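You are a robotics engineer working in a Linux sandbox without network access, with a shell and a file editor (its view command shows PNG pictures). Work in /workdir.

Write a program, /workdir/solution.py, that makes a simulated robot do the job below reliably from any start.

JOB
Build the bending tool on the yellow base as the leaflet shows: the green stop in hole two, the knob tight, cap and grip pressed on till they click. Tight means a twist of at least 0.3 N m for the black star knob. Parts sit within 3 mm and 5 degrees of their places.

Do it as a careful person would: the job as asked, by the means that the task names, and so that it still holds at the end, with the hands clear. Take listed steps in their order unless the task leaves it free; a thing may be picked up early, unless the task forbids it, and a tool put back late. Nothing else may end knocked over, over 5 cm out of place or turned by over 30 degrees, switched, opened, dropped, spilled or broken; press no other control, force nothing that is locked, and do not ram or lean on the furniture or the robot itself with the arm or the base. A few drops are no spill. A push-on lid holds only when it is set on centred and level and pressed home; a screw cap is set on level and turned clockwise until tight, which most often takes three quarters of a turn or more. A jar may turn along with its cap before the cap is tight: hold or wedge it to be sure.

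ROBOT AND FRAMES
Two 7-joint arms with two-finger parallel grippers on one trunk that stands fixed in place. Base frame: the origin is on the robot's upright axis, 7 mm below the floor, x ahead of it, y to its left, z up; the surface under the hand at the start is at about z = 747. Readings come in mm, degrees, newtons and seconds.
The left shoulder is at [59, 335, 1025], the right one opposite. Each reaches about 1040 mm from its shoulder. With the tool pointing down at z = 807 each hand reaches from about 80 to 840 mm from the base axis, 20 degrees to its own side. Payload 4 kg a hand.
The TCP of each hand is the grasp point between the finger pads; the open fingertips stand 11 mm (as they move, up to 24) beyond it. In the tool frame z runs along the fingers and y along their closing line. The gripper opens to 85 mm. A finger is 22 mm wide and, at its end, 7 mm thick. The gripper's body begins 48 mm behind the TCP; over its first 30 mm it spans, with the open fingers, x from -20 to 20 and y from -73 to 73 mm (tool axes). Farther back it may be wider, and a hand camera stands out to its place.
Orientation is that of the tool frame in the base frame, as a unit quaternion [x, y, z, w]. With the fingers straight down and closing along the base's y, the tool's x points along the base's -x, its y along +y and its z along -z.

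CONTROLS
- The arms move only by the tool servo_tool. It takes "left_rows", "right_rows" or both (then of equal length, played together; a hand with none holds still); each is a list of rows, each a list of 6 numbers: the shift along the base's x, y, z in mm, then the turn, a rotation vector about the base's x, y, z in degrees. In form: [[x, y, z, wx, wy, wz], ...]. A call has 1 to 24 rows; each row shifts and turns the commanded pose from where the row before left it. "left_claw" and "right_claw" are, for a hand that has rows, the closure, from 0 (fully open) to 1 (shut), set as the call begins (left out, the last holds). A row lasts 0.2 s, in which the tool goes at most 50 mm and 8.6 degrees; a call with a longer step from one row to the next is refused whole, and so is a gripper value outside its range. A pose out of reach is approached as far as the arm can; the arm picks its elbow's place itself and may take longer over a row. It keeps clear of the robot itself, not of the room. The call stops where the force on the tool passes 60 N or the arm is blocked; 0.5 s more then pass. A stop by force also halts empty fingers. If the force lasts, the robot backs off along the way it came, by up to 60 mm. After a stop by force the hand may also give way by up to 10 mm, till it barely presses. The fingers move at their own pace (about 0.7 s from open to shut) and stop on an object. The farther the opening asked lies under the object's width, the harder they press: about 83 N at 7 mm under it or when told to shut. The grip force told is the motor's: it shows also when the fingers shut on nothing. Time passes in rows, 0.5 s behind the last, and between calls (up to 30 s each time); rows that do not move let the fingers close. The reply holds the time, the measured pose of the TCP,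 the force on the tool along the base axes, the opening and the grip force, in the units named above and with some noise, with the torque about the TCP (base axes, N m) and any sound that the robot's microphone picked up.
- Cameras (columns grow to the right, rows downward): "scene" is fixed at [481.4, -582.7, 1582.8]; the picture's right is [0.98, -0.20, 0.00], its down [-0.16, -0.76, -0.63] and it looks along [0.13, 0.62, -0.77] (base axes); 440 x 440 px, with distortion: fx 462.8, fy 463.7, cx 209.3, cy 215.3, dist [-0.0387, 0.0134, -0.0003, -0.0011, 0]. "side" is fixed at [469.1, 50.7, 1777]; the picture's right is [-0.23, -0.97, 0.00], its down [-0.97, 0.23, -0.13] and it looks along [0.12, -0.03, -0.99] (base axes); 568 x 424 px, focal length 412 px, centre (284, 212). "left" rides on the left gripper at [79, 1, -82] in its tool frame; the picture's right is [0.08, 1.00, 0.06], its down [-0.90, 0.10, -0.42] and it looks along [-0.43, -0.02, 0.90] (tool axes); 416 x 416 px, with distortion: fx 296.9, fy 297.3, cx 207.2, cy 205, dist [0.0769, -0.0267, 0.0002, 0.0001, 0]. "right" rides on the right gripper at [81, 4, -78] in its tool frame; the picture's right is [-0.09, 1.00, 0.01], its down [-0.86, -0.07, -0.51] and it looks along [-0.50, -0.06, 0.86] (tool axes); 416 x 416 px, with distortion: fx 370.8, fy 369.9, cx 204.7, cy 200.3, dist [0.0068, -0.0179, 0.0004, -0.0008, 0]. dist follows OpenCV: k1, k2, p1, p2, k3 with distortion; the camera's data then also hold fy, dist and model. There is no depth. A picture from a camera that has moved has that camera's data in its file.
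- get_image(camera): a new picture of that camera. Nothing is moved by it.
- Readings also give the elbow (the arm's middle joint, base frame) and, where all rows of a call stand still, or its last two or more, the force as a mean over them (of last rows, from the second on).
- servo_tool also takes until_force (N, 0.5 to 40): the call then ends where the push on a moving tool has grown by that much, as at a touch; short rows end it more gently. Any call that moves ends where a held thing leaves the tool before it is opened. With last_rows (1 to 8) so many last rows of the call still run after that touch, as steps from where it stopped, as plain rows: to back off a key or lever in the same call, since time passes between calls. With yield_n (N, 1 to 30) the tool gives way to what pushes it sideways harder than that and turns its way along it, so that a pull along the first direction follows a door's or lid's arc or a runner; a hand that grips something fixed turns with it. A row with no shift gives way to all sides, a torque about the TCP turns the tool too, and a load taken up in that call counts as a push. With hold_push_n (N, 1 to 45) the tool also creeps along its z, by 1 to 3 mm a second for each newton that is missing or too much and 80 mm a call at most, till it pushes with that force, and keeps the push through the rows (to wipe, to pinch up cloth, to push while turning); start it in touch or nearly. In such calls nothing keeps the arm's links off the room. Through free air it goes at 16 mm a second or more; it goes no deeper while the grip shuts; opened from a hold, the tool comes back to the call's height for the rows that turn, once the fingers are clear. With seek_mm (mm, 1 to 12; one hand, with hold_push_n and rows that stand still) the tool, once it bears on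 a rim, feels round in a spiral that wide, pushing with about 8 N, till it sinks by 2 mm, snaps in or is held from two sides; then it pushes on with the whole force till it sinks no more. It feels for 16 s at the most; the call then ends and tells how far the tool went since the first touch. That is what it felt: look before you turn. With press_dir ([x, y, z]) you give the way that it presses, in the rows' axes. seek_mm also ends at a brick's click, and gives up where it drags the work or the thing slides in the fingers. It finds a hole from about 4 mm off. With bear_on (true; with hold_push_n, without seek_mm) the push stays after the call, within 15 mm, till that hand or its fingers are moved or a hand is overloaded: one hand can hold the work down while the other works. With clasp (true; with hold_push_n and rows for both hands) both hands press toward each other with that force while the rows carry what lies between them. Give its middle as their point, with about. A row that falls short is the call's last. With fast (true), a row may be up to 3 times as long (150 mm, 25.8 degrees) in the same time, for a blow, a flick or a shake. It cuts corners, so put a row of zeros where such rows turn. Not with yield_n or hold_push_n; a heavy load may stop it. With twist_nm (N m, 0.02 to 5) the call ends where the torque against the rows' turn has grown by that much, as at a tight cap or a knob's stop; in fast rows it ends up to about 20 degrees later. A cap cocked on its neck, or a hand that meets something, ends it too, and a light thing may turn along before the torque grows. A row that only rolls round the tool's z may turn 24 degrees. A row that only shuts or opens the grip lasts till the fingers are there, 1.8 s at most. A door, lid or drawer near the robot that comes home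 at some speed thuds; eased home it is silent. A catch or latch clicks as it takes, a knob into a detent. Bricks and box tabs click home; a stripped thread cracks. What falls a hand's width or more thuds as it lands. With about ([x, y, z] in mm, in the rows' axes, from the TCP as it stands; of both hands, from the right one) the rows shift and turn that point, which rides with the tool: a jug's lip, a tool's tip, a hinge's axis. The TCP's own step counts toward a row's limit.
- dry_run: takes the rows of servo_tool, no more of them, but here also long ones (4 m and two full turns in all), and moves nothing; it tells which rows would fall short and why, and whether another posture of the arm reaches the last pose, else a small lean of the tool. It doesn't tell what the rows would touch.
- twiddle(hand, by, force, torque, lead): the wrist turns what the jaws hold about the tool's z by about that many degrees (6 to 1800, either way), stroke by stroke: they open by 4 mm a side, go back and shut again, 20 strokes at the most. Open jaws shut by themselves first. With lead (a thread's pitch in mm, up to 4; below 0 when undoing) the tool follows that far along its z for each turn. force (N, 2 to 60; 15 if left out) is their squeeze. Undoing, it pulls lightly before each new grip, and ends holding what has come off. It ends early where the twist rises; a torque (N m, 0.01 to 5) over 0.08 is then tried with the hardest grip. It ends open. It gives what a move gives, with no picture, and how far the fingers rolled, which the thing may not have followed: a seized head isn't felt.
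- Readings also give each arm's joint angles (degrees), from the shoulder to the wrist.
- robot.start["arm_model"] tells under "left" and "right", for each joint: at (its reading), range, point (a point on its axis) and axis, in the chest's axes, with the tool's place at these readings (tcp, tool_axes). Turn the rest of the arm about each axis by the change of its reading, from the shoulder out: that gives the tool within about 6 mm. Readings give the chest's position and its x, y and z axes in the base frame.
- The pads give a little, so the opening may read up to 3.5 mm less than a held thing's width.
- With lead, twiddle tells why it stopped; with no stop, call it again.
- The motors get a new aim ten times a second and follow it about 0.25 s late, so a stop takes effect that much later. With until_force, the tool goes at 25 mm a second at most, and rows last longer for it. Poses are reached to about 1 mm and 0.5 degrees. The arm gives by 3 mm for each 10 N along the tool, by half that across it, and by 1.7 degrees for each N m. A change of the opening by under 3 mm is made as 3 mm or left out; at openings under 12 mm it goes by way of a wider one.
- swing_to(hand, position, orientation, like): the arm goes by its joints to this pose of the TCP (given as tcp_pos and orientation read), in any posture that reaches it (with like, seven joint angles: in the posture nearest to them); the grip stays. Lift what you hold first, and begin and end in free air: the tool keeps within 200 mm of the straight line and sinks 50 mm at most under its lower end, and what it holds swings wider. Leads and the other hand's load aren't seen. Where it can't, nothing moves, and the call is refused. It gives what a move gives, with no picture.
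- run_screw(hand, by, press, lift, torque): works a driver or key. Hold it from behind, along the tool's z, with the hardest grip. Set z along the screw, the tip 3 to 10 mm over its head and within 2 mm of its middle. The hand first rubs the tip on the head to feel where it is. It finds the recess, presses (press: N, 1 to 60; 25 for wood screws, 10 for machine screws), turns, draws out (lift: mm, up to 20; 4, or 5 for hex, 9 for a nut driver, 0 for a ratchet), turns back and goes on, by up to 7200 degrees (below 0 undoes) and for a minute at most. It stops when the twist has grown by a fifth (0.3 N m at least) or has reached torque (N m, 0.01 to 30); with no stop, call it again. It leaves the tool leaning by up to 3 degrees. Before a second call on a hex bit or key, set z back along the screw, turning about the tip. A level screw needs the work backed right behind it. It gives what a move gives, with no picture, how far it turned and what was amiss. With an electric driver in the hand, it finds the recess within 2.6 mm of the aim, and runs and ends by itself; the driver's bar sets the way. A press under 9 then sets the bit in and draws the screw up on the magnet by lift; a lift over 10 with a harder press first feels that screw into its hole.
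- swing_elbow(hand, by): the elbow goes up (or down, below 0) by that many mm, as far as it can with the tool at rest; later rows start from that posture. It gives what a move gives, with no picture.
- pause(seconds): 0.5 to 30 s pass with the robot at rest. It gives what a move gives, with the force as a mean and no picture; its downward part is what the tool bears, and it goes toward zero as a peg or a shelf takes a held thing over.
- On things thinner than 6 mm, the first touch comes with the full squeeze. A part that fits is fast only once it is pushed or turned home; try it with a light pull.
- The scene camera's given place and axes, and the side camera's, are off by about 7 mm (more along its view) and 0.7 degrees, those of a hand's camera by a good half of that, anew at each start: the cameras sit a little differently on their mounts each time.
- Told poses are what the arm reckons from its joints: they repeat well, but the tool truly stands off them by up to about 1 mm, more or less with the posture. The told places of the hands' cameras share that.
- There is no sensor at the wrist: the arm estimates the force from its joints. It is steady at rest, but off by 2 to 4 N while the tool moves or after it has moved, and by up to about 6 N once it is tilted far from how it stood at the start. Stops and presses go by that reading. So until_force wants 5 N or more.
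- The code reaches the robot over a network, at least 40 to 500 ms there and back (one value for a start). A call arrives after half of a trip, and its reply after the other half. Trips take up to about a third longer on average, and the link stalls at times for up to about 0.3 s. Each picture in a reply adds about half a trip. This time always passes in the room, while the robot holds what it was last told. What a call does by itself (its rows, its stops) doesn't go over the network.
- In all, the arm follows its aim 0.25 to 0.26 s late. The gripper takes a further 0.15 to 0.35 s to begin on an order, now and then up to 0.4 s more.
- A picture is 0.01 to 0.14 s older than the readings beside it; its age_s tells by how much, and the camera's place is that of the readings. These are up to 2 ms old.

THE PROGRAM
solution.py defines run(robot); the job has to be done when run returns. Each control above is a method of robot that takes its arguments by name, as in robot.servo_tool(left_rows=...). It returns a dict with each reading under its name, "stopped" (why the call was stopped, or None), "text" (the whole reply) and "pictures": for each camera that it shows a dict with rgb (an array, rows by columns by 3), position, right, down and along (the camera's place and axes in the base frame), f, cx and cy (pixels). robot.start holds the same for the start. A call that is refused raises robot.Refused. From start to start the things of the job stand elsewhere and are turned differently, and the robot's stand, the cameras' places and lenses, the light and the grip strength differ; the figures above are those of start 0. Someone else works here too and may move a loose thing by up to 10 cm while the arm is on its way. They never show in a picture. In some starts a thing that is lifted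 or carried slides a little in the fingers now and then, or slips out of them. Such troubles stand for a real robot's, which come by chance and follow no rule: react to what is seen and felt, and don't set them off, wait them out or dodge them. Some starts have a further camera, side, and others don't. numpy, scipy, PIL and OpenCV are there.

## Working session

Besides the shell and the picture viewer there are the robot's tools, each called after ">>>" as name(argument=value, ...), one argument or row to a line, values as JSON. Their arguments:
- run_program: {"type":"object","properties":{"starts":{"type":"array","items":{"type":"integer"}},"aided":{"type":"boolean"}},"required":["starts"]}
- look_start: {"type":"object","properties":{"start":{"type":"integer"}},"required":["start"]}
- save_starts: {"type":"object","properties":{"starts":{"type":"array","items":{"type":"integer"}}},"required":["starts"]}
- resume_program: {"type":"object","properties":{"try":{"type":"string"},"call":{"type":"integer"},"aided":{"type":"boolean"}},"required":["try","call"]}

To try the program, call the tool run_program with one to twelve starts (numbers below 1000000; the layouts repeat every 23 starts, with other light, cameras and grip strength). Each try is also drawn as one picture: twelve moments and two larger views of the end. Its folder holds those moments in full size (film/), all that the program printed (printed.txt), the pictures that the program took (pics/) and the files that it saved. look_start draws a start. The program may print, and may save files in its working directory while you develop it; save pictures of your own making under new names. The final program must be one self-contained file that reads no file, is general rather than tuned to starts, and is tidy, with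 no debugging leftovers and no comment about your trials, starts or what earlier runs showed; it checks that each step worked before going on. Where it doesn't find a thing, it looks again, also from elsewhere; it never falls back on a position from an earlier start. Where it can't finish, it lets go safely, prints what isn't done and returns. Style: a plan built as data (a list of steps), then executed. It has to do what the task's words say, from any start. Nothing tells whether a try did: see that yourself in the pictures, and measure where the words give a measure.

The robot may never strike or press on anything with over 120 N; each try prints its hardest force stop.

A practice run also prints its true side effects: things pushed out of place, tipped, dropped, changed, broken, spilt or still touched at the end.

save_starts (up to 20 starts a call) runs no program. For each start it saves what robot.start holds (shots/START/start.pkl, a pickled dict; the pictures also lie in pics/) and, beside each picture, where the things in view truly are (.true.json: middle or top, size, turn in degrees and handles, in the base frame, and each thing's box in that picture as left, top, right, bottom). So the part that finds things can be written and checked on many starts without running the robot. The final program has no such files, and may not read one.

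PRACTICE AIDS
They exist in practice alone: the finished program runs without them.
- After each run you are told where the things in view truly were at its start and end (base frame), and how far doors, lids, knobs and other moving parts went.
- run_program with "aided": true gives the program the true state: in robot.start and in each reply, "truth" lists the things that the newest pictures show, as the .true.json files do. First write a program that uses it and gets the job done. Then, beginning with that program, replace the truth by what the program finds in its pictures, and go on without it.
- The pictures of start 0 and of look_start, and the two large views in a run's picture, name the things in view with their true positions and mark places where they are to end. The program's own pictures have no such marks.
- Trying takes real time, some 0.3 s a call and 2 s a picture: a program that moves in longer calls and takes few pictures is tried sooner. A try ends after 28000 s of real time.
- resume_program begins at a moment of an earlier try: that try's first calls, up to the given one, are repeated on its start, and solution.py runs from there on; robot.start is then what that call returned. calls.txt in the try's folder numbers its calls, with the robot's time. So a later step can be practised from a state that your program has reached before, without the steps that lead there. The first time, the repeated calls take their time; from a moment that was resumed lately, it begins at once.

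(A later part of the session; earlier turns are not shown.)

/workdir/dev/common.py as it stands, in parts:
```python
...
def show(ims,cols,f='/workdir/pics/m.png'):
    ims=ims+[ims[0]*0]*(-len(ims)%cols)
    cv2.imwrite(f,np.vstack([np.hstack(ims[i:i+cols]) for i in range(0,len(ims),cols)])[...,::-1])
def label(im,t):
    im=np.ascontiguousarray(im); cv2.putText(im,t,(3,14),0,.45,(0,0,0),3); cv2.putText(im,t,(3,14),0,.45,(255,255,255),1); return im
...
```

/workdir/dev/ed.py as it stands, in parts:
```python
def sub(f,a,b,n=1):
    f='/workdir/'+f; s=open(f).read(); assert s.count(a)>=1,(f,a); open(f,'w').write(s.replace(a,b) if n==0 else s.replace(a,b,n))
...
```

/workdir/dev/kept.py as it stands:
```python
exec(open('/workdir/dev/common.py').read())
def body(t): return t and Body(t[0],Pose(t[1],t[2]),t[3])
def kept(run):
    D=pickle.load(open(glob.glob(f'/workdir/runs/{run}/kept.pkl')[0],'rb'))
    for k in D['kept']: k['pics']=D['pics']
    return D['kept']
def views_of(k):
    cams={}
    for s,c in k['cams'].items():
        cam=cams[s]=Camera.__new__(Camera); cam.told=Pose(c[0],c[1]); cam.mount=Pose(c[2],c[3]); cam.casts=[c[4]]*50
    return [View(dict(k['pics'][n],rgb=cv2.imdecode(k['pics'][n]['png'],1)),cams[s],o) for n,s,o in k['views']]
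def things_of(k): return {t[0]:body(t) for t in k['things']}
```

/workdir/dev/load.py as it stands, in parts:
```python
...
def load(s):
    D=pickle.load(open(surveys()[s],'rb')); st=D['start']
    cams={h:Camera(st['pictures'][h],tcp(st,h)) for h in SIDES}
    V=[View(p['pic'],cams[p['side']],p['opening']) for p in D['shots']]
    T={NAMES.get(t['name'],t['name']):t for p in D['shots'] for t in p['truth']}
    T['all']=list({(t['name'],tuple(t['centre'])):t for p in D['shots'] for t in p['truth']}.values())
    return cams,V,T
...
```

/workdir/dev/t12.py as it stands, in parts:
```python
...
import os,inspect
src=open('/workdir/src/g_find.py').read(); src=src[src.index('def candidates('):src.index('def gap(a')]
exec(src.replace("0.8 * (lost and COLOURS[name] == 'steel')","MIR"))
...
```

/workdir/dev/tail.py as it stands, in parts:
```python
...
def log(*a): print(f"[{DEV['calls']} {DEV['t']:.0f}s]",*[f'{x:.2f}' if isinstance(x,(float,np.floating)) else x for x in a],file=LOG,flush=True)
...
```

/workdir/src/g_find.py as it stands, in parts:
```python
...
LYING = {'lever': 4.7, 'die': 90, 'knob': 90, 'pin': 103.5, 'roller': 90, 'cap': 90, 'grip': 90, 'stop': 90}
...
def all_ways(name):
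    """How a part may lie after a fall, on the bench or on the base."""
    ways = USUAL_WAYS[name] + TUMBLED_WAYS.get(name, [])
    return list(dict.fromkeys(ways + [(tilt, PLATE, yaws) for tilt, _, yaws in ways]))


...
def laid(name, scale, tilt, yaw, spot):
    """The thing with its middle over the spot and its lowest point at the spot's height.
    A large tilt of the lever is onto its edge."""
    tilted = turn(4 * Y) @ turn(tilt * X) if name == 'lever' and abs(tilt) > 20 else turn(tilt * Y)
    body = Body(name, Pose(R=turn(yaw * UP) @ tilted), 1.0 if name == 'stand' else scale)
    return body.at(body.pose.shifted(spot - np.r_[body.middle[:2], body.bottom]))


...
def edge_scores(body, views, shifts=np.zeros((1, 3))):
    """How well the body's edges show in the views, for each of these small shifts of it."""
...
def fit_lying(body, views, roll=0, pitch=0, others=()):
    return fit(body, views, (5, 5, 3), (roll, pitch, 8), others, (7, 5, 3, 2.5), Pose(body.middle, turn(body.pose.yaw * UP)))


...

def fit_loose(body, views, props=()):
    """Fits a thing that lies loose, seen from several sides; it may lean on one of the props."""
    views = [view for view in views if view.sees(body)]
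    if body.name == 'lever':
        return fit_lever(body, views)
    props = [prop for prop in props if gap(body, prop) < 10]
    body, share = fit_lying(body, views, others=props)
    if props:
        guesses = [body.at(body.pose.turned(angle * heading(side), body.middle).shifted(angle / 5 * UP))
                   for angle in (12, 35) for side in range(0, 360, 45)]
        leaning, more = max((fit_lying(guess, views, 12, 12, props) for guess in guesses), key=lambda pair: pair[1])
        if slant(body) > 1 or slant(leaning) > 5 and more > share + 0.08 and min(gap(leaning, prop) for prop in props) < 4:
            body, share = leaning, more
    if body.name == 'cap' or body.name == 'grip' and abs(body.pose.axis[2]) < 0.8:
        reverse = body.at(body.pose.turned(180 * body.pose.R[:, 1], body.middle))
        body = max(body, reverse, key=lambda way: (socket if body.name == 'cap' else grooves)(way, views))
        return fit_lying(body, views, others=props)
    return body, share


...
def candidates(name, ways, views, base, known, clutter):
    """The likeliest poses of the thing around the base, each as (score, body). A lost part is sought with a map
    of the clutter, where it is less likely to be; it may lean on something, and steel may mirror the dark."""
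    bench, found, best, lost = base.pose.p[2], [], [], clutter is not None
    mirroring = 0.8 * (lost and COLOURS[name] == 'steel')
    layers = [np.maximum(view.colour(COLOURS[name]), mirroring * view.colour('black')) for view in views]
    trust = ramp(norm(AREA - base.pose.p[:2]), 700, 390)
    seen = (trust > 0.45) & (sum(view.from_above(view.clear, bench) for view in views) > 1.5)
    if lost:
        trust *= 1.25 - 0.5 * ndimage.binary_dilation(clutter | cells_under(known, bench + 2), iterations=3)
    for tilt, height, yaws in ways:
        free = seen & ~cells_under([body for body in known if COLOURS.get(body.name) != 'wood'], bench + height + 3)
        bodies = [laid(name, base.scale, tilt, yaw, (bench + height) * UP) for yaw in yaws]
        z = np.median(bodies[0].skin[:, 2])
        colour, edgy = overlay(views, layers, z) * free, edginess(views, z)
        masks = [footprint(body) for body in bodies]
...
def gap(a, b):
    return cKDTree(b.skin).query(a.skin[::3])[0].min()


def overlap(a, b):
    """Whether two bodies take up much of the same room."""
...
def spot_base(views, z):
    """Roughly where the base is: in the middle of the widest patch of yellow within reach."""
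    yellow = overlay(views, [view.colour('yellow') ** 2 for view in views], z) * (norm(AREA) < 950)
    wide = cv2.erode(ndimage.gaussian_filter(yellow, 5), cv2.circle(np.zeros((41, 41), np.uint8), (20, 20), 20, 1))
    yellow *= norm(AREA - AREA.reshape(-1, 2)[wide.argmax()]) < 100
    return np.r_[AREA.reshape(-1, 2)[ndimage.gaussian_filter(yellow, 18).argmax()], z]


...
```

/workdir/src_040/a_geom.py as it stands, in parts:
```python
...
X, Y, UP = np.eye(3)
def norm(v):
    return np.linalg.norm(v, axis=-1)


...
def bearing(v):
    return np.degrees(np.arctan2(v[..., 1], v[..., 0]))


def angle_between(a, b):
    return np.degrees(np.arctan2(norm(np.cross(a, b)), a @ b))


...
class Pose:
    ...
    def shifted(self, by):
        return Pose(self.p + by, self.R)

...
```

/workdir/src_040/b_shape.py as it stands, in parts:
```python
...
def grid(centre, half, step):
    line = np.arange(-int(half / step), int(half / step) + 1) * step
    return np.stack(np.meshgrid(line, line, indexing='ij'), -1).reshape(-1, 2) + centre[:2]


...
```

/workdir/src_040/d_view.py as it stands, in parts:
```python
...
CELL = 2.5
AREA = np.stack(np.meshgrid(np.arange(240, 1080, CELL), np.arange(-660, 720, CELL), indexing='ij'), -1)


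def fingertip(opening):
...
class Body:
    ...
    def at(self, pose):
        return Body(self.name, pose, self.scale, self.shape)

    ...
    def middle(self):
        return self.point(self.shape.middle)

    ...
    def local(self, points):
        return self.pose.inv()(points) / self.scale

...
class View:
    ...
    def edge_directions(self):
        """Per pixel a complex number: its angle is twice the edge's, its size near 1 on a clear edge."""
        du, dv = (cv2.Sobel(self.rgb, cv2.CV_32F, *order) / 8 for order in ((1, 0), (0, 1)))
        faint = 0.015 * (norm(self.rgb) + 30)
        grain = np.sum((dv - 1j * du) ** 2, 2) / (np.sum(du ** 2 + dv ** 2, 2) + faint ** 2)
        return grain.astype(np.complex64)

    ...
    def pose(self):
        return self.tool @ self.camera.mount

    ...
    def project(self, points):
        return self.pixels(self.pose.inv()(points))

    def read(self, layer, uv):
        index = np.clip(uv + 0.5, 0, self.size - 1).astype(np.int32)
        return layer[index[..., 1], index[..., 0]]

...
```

```bash
cd /workdir && ./lg 041_start54 1100 1322 'sight|hover|twist|poke 0|parked' ; echo; ./lg 041_start43 830 1150 'sight|hover|twist|poke 0|parked|lever|askew' | cut -c1-130
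```

```text
1112 locate pin [988.01 -407.24 777.4] [1.38 -1.06 -5.61] 103.50 0.24 [0.12] err [443.3 -436.5 20.3] tilt 104
1112 found pin [1021.56 -227.56 743.94] 0.00 0.23 err [478.6 -235.6 13.8] tilt 104
1125 locate pin [1025.99 -224.81 744.42] [4.42 2.74 0.48] 0.00 0.06 [-0.02] err [483. -232.8 14.3] tilt 104
1125 found pin [950.28 -453.13 772.14] 103.50 0.19 err [416. -441.7 15.] tilt 104
1138 locate pin [946.08 -454.73 785.25] [-4.21 -1.6 13.11] 103.50 0.24 [0.17] err [413.1 -443.9 28.1] tilt 104
1138 SETBACK the pin was not found 
1142 == step 6 pin
1156 found pin [714.97 -167.44 778.37] 103.50 0.23 err [192.5 -181.2 21.3] tilt 104
1170 locate pin [715.54 -164.95 775.15] [0.57 2.48 -3.22] 103.50 0.23 [0.12] err [192. -181.5 18.] tilt 104
1170 found pin [532.66 1.7 755.86] 103.50 0.20 err [10.9 -4.7 -1.3] tilt 104
1185 locate pin [531.98 2.62 756.48] [-0.68 0.92 0.62] 103.50 0.30 [0.19] err [10.2 -3.2 -0.6] tilt 104
1192 lever 0 -0.22 [-0.1 0.14 -0.07] 0.59 True err [0.4 0.2 -0.1] tilt 1
1192 askew -0.22
1206 locate pin [531.76 2.72 755.3] [-0.22 0.1 -1.32] 103.50 0.29 [0.18] err [9.9 -2.8 -1.8] tilt 104
1220 found pin [444.68 -172.16 763.45] 0.00 0.25 err [-98.3 -180.2 33.3] tilt 104
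1234 locate pin [446.92 -173.57 759.67] [2.24 -1.41 -3.78] 0.00 0.05 [-0.] err [-96.1 -181.6 29.6] tilt 104
1234 found pin [737.36 -134.9 758.93] 103.50 0.23 err [207.2 -159.9 1.8] tilt 104
1248 locate pin [735.2 -134.9 758.98] [-2.16 -0. 0.05] 103.50 0.18 [0.02] err [206.8 -158.4 1.9] tilt 104
1248 found pin [533.01 -4.25 754.47] 103.50 0.22 err [-8.6 9. -2.6] tilt 104
1262 locate pin [532.67 -4.13 753.88] [-0.34 0.12 -0.59] 103.50 0.23 [0.09] err [-8.6 9.1 -3.2] tilt 104
1319 found pin [1041.55 17.48 763.17] 0.00 0.26 err [498.5 9.5 33.1] tilt 104

835 found pin [408.33 207.22 759.56] 18.50 0.25 err [-151.8 -30.9 20.1] tilt 104
848 locate pin [410.55 213.01 754.02] [2.22 5.8 -5.54] 12.86 0.14 [0.08] err [-147.3 -27.4 15.1] tilt 104
906 found pin [928.16 -297.06 739.73] 0.00 0.17 err [375.2 -536.1 1.4] tilt 104
919 locate pin [926.72 -297.53 746.32] [-1.44 -0.48 6.59] 0.00 0.11 [-0.01] err [373.7 -536.5 8.] tilt 104
976 found pin [574.65 244.34 766.29] 103.50 0.19 err [0.3 -0.2 -0.] tilt 104
991 locate pin [573.98 244.45 766.41] [-0.67 0.11 0.11] 103.50 0.48 [0.38] err [-0.4 0.1 0.1] tilt 104
1013 locate pin [574.11 244.55 766.85] [0.13 0.1 0.45] 103.50 0.51 [0.36] err [-0.3 0. 0.6] tilt 104
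1013 aside pin inf left cost 5.97 pick yaw 14 slant 2 [493. 47. 24. 41. 47.] place [310. -124. 750.] yaw -150 slant 1 [526. 42. 20
1018 track 45 [-0.22 -0.41 -0.] 0.14 0.46 err [-0.5 -0.4 0.6] tilt 104
1021 track 15 [-0.43 -0.08 0.] -0.23 0.47 err [-0.9 -0.4 0.6] tilt 104
1025 shut 0.06 11.20 11.59 89.6 [0.55 0.47 0.] 0.50 err [-1.4 0.1 0.6] tilt 104
1029 hold 0.02 [0.01 0.01 -0.01] 0.46 11.20 0.20 err [-0.9 -0.2 -0.1] tilt 104
1049 locate pin [309.11 -124.5 749.41] [-0.18 -0.91 -1.44] 103.44 0.46 [0.35] err [0.3 0.4 -0.9] tilt 104
1049 aside pin inf left cost 3.50 pick yaw 30 slant 37 [567. 31. 23. 58. 53.] place [361. -263. 736.] yaw -135 slant 66 [655. 12. 
1055 track 45 [0.11 -0.17 0.] -0.06 0.50 err [0.4 0.2 -0.2] tilt 104
1058 track 15 [-1.02 -0.58 0.] -0.29 0.60 err [-0.5 -0.4 -0.2] tilt 104
1062 shut 0.03 11.60 11.59 89.7 [-2.58 -0.64 0.] 0.49 err [-0.9 -0.5 -0.2] tilt 104
1066 hold -0.07 [-0.19 -0.02 -0.1] 0.48 11.60 -1.00 err [-1.3 0. 0.6] tilt 104
1067 !! stopped stopped in row 4 (left hand): the held thing left the tool [348.7, -127.9, 819.6] [-1.3, -0.7, -1.9] [0.37, -0.1, 
1067 SETBACK the left hand was stopped (stopped in row 4 (left hand): the held thing left the tool) 
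1071 == step 6 pin
1084 found pin [371.53 -167.96 749.16] 103.50 0.44 err [-0.2 0.9 -1.1] tilt 104
1099 locate pin [371.71 -167.92 749.95] [0.18 0.04 0.79] 103.50 0.53 [0.38] err [-0.2 0.9 -0.4] tilt 104
1120 locate pin [371.94 -167.79 749.79] [0.23 0.13 -0.32] 103.50 0.48 [0.45] err [-0. 1.1 -0.5] tilt 104
1120 aside pin inf left cost 3.97 pick yaw 82 slant 44 [430. 38. 94. 24. 24.] place [361. -293. 736.] yaw -135 slant 60 [667. 13. 
1126 track 45 [0.22 0.99 -0.] -0.01 0.55 err [0.2 2.1 -0.2] tilt 104
1129 track 15 [-0.21 -0.55 -0.] -0.59 0.54 err [0.2 1.5 -0.2] tilt 104
1133 shut 0.07 11.60 11.59 89.8 [-2.16 -1.7 -0.] 0.45 err [-0.9 -0.4 -0.2] tilt 104
1137 hold -0.24 [0.11 -0.04 0.04] 0.42 11.60 -1.90 err [-0.1 -0.7 1.] tilt 103
```

```bash
cd /workdir && export OMP_NUM_THREADS=1 && cat > dev/t18.py <<'E'
exec(open('/workdir/dev/kept.py').read())
P=pickle.load(open('/workdir/dev/pins.pkl','rb')); ims=[]; seen=set()
for k in P:
    if k['tag']!='locate_pin' or k['run'] in seen: continue
    seen.add(k['run']); V=views_of(k); t=k['truth']['pin']
    for v in V[:2]:
        uv=tuple(map(float,v.project(np.array(t['centre'],float))))
        light,red,yellow=np.moveaxis(v.tint-np.float32([v.usual[0],*np.median(v.camera.casts,0)]),2,0)
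        g=np.clip(60-(red+yellow)*600,0,255)
        for L in (v.rgb,np.dstack([g]*3)):
            ims.append(label(cv2.resize(cv2.getRectSubPix(np.uint8(L),(100,100),uv),(170,170),interpolation=cv2.INTER_CUBIC),k['run'][-2:]))
show(ims,8)
E
python dev/t18.py
```

```text
(no output)
```

View /workdir/pics/m.png

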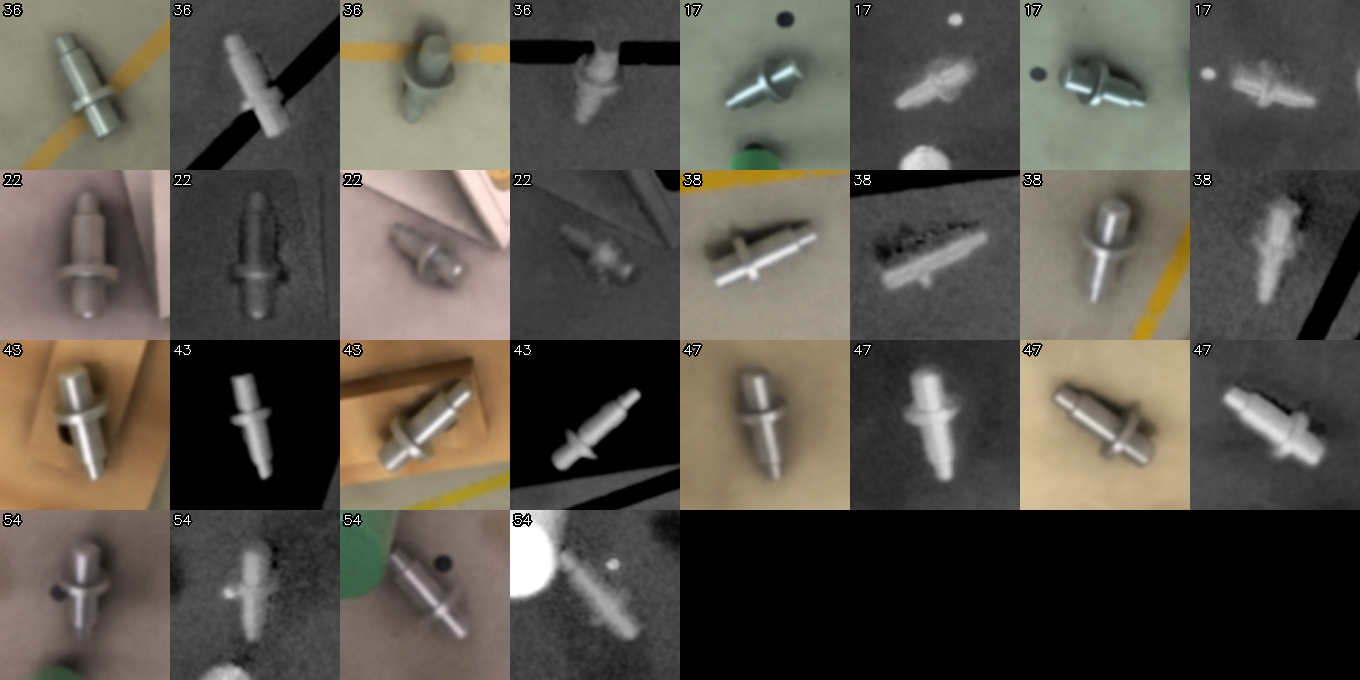

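```bash
cd /workdir && export OMP_NUM_THREADS=1 && cat > dev/t19.py <<'E'
exec(open('/workdir/dev/kept.py').read())
import copy
P=pickle.load(open('/workdir/dev/pins.pkl','rb')); seen={}
def vivid(v,k,l):
    w=copy.copy(v); lg=np.log(v.rgb+8); m=lg.mean(2,keepdims=True); c=lg-m; c=c-np.median(c[v.clear],0)
    c=cv2.GaussianBlur(c,(0,0),0.7)
    w.rgb=np.float32(130*(1+l*(m-v.usual[0])+k*np.clip(c,-.15,.15))); w.grain=w.edge_directions(); return w
for k in P:
    if k['tag']!='locate_pin': continue
    seen[k['run']]=seen.get(k['run'],0)+1
    if seen[k['run']]>(4 if k['run'][-2:]=='54' else 1): continue
    V=views_of(k); t=k['truth']['pin']; b=body(k['body']); T=things_of(k); out=[]
    z=b.bottom if k['run'][-2:]!='54' else T['base'].pose.p[2]
    for kk,l in ((0,0),(3,1),(4,.5),(6,.5)):
        W=[vivid(v,kk,l) for v in V] if kk else V
        G=np.c_[grid(np.zeros(2),12,1.5),np.zeros(17*17)]; C=[]
        for yaw in range(0,360,6):
            g=laid('pin',b.scale,103.5,yaw,np.r_[b.middle[:2],z]); s=edge_scores(g,W,G); C.append((s.max(),g.at(g.pose.shifted(G[s.argmax()]))))
        C.sort(key=lambda c:-c[0]); F=[fit_lying(g,W) for _,g in C[:10]]; F=[(np.sqrt(s*max(0,edge_scores(f,W)[0])),s,f) for f,s in F]; F.sort(key=lambda c:-c[0])
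        m,s,f=F[0]; r=max([c[0] for c in F if norm(c[2].pose.p-f.pose.p)>3],default=0)
        out.append(f"{m:.2f}({s:.2f})/{r:.2f} e{norm(f.middle-t['centre']):.1f} y{bearing(f.pose.axis):.0f}")
    print(k['run'][-2:],k['call'],' | '.join(out),flush=True)
E
python dev/t19.py
```

```text
36 884 0.44(0.50)/0.25 e0.6 y62 | 0.47(0.54)/0.27 e0.5 y62 | 0.42(0.45)/0.18 e0.6 y62 | 0.43(0.47)/0.21 e0.5 y62
17 609 0.42(0.53)/0.26 e1.0 y-151 | 0.48(0.59)/0.27 e1.0 y-151 | 0.42(0.49)/0.27 e1.0 y-151 | 0.43(0.51)/0.26 e1.0 y-151
22 644 0.40(0.43)/0.22 e1.5 y-18 | 0.44(0.49)/0.25 e1.4 y-18 | 0.36(0.37)/0.18 e1.4 y-18 | 0.38(0.39)/0.18 e1.4 y-18
38 585 0.37(0.45)/0.22 e0.7 y-166 | 0.40(0.47)/0.24 e1.0 y-165 | 0.32(0.38)/0.19 e1.0 y-166 | 0.33(0.42)/0.18 e1.1 y-166
43 991 0.43(0.48)/0.24 e0.5 y-166 | 0.45(0.54)/0.27 e0.6 y-166 | 0.42(0.50)/0.23 e0.9 y-166 | 0.42(0.49)/0.20 e0.9 y-166
47 844 0.36(0.41)/0.20 e1.6 y122 | 0.43(0.50)/0.24 e1.0 y125 | 0.42(0.45)/0.23 e1.0 y127 | 0.44(0.49)/0.24 e1.3 y127
54 968 0.39(0.44)/0.25 e0.6 y-180 | 0.41(0.49)/0.27 e0.8 y180 | 0.35(0.39)/0.21 e0.8 y-180 | 0.36(0.42)/0.22 e0.9 y180
54 1185 0.35(0.44)/0.27 e0.8 y-180 | 0.38(0.49)/0.30 e0.8 y-180 | 0.33(0.39)/0.26 e0.9 y-179 | 0.33(0.42)/0.25 e0.8 y-180
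54 1206 0.39(0.47)/0.30 e0.8 y-180 | 0.40(0.50)/0.31 e0.9 y-180 | 0.34(0.40)/0.25 e0.8 y180 | 0.35(0.43)/0.25 e0.7 y180
54 1262 0.37(0.43)/0.28 e0.8 y-180 | 0.41(0.47)/0.29 e1.0 y180 | 0.35(0.37)/0.18 e1.4 y-180 | 0.36(0.41)/0.23 e1.1 y-180
```

```bash
cd /workdir && export OMP_NUM_THREADS=1 && cat > dev/t20.py <<'E'
exec(open('/workdir/dev/kept.py').read())
P=pickle.load(open('/workdir/dev/pins.pkl','rb')); i=0
for k in P:
    if k['tag']!='search_pin': continue
    i+=1
    if i%2!=int(sys.argv[1]): continue
    n='pin'; V=views_of(k); T=things_of(k); t0=time.time(); t=k['truth'][n]; CL=np.unpackbits(k['clutter'])[:AREA[...,0].size].reshape(AREA.shape[:2])>0
    C=sorted(candidates(n,all_ways(n),V,T['base'],list(T.values()),CL),key=lambda c:-c[0])
    C=[c for c in C if not any(overlap(c[1],o) for o in T.values())][:3]
    q=T['base'].local(t['centre'])
    print(k['run'][:3],k['run'][-2:],k['call'],len(V),f"r {norm(q[:2]):.0f} z {q[2]:.0f} |",*[f"{s:.2f} d{norm(b.middle-t['centre']):.0f} t{angle_between(b.pose.axis,UP):.0f} |" for s,b in C],f'{time.time()-t0:.0f}s',flush=True)
E
(python dev/t20.py 0 > /tmp/a0 & python dev/t20.py 1 > /tmp/a1; wait; sort /tmp/a0 /tmp/a1)
python - <<'E'
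exec(open('dev/ed.py').read())
sub('src/g_find.py','''def fit_loose(body, views, props=()):
''','''def fit_fallen_pin(pin, views, others):
    """Fits the pin as it lies near this guess; its shine and shadow make it look much alike either way round."""
    shifts, guesses = np.pad(grid(np.zeros(2), 12, 1.5), ((0, 0), (0, 1))), []
    for yaw in range(0, 360, 6):
        guess = laid('pin', pin.scale, LYING['pin'], yaw, np.r_[pin.middle[:2], pin.bottom])
        scores = edge_scores(guess, views, shifts)
        guesses.append((scores.max(), guess.at(guess.pose.shifted(shifts[scores.argmax()]))))
    guesses = [pin] + [guess for _, guess in sorted(guesses, key=lambda pair: -pair[0])[:6]]
    return max((fit_lying(guess, views, others=others) for guess in guesses),
               key=lambda pair: pair[1] * edge_scores(pair[0], views)[0])


def fit_loose(body, views, props=()):
''')
sub('src/g_find.py','''    props = [prop for prop in props if gap(body, prop) < 10]
    body, share = fit_lying(body, views, others=props)
''','''    first_fit = fit_fallen_pin if body.name == 'pin' and props else fit_lying
    props = [prop for prop in props if gap(body, prop) < 10]
    body, share = first_fit(body, views, others=props)
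''')
sub('src/g_find.py',"seen = (trust > 0.45) & (sum(","seen = (trust > 0.45) & IN_REACH & (sum(")
sub('src/g_find.py',"z) * (norm(AREA) < 950)","z) * IN_REACH")
sub('src/d_view.py',"indexing='ij'), -1)\n","indexing='ij'), -1)\nIN_REACH = AREA[..., 0] < 960\n")
E
echo; (python dev/t20.py 0 > /tmp/a0 & python dev/t20.py 1 > /tmp/a1; wait; sort /tmp/a0 /tmp/a1)
```

```text
035 22 703 4 r 173 z 9 | 0.29 d1 t103 | 0.29 d245 t132 | 0.26 d273 t103 | 5s
035 22 760 18 r 173 z 9 | 0.24 d1 t103 | 0.17 d404 t104 | 0.16 d408 t104 | 26s
035 22 817 18 r 173 z 9 | 0.32 d0 t103 | 0.18 d10 t104 | 0.15 d416 t103 | 27s
035 22 850 4 r 173 z 9 | 0.08 d498 t0 | 0.07 d535 t0 | 0.00 d540 t104 | 15s
035 36 862 4 r 313 z 9 | 0.30 d1 t104 | 0.22 d379 t104 | 0.19 d390 t104 | 5s
036 17 596 4 r 207 z 9 | 0.40 d1 t103 | 0.23 d279 t103 | 0.22 d303 t104 | 10s
036 17 856 4 r 214 z 9 | 0.30 d2 t104 | 0.21 d203 t103 | 0.20 d305 t104 | 10s
036 22 631 4 r 322 z 9 | 0.30 d2 t103 | 0.17 d119 t0 | 0.17 d9 t104 | 6s
036 38 571 4 r 341 z 9 | 0.30 d2 t103 | 0.18 d227 t104 | 0.15 d295 t103 | 5s
036 38 682 4 r 336 z 9 | 0.24 d5 t104 | 0.20 d318 t103 | 0.20 d11 t103 | 10s
041 43 1084 4 r 265 z 9 | 0.44 d1 t104 | 0.19 d9 t104 | 0.12 d14 t104 | 3s
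041 43 835 4 r 238 z 26 | 0.25 d156 t18 | 0.15 d1 t104 | 0.09 d236 t0 | 7s
041 43 906 18 r 238 z 26 | 0.17 d654 t0 | 0.16 d690 t0 | 0.14 d653 t104 | 20s
041 43 976 18 r 238 z 26 | 0.19 d0 t103 | 0.16 d119 t0 | 0.13 d319 t103 | 25s
041 47 830 4 r 146 z 9 | 0.37 d2 t104 | 0.24 d12 t103 | 0.22 d20 t0 | 8s
041 54 1039 18 r 197 z 10 | 0.31 d527 t0 | 0.26 d20 t0 | 0.23 d512 t0 | 29s
041 54 1099 18 r 197 z 10 | 0.23 d617 t103 | 0.22 d21 t0 | 0.20 d622 t104 | 29s
041 54 1156 4 r 197 z 10 | 0.23 d265 t104 | 0.20 d12 t104 | 0.18 d206 t0 | 7s
041 54 941 4 r 197 z 10 | 0.25 d210 t103 | 0.21 d12 t103 | 0.20 d275 t104 | 7s

035 22 703 4 r 173 z 9 | 0.32 d270 t103 | 0.31 d1 t103 | 0.30 d270 t103 | 9s
035 22 760 18 r 173 z 9 | 0.26 d1 t103 | 0.17 d437 t104 | 0.17 d404 t104 | 25s
035 22 817 18 r 173 z 9 | 0.32 d0 t103 | 0.31 d0 t103 | 0.26 d0 t103 | 32s
035 22 850 4 r 173 z 9 | 0.08 d535 t104 | 0.06 d540 t104 | 22s
035 36 862 4 r 313 z 9 | 0.30 d1 t104 | 0.28 d1 t104 | 0.27 d398 t104 | 9s
036 17 596 4 r 207 z 9 | 0.40 d1 t103 | 0.33 d302 t104 | 0.26 d314 t124 | 13s
036 17 856 4 r 214 z 9 | 0.32 d1 t104 | 0.32 d0 t103 | 0.27 d314 t103 | 12s
036 22 631 4 r 322 z 9 | 0.30 d2 t104 | 0.30 d2 t103 | 0.29 d2 t104 | 12s
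036 38 571 4 r 341 z 9 | 0.32 d2 t104 | 0.25 d2 t103 | 0.23 d245 t103 | 9s
036 38 682 4 r 336 z 9 | 0.26 d2 t104 | 0.26 d2 t104 | 0.22 d339 t103 | 13s
041 43 1084 4 r 265 z 9 | 0.44 d1 t104 | 0.40 d2 t104 | 0.37 d2 t104 | 10s
041 43 835 4 r 238 z 26 | 0.23 d168 t103 | 0.18 d0 t104 | 0.15 d258 t103 | 12s
041 43 906 18 r 238 z 26 | 0.20 d657 t103 | 0.17 d654 t104 | 0.16 d690 t0 | 23s
041 43 976 18 r 238 z 26 | 0.19 d0 t104 | 0.13 d114 t103 | 0.13 d319 t103 | 30s
041 47 830 4 r 146 z 9 | 0.41 d1 t104 | 0.39 d1 t104 | 0.37 d1 t104 | 15s
041 54 1039 18 r 197 z 10 | 0.26 d5 t103 | 0.18 d552 t103 | 0.18 d590 t103 | 31s
041 54 1099 18 r 197 z 10 | 0.23 d6 t104 | 0.23 d8 t103 | 0.18 d559 t103 | 36s
041 54 1156 4 r 197 z 10 | 0.29 d274 t104 | 0.25 d216 t104 | 0.25 d5 t103 | 10s
041 54 941 4 r 197 z 10 | 0.29 d217 t104 | 0.28 d277 t103 | 0.26 d218 t103 | 11s
```

```bash
cd /workdir && export OMP_NUM_THREADS=1 && grep -n -A32 'def fit_fallen_pin' src/g_find.py; grep -n IN_REACH src/*.py
```

```text
147:def fit_fallen_pin(pin, views, others):
148-    """Fits the pin as it lies near this guess; its shine and shadow make it look much alike either way round."""
149-    shifts, guesses = np.pad(grid(np.zeros(2), 12, 1.5), ((0, 0), (0, 1))), []
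150-    for yaw in range(0, 360, 6):
151-        guess = laid('pin', pin.scale, LYING['pin'], yaw, np.r_[pin.middle[:2], pin.bottom])
152-        scores = edge_scores(guess, views, shifts)
153-        guesses.append((scores.max(), guess.at(guess.pose.shifted(shifts[scores.argmax()]))))
154-    guesses = [pin] + [guess for _, guess in sorted(guesses, key=lambda pair: -pair[0])[:6]]
155-    return max((fit_lying(guess, views, others=others) for guess in guesses),
156-               key=lambda pair: pair[1] * edge_scores(pair[0], views)[0])
157-
158-
159-def fit_loose(body, views, props=()):
160-    """Fits a thing that lies loose, seen from several sides; it may lean on one of the props."""
161-    views = [view for view in views if view.sees(body)]
162-    if body.name == 'lever':
163-        return fit_lever(body, views)
164-    first_fit = fit_fallen_pin if body.name == 'pin' and props else fit_lying
165-    props = [prop for prop in props if gap(body, prop) < 10]
166-    body, share = first_fit(body, views, others=props)
167-    if props:
168-        guesses = [body.at(body.pose.turned(angle * heading(side), body.middle).shifted(angle / 5 * UP))
169-                   for angle in (12, 35) for side in range(0, 360, 45)]
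170-        leaning, more = max((fit_lying(guess, views, 12, 12, props) for guess in guesses), key=lambda pair: pair[1])
171-        if slant(body) > 1 or slant(leaning) > 5 and more > share + 0.08 and min(gap(leaning, prop) for prop in props) < 4:
172-            body, share = leaning, more
173-    if body.name == 'cap' or body.name == 'grip' and abs(body.pose.axis[2]) < 0.8:
174-        reverse = body.at(body.pose.turned(180 * body.pose.R[:, 1], body.middle))
175-        body = max(body, reverse, key=lambda way: (socket if body.name == 'cap' else grooves)(way, views))
176-        return fit_lying(body, views, others=props)
177-    return body, share
178-
179-
src/d_view.py:7:IN_REACH = AREA[..., 0] < 960
src/g_find.py:235:    seen = (trust > 0.45) & IN_REACH & (sum(view.from_above(view.clear, bench) for view in views) > 1.5)
src/g_find.py:289:    yellow = overlay(views, [view.colour('yellow') ** 2 for view in views], z) * IN_REACH
```

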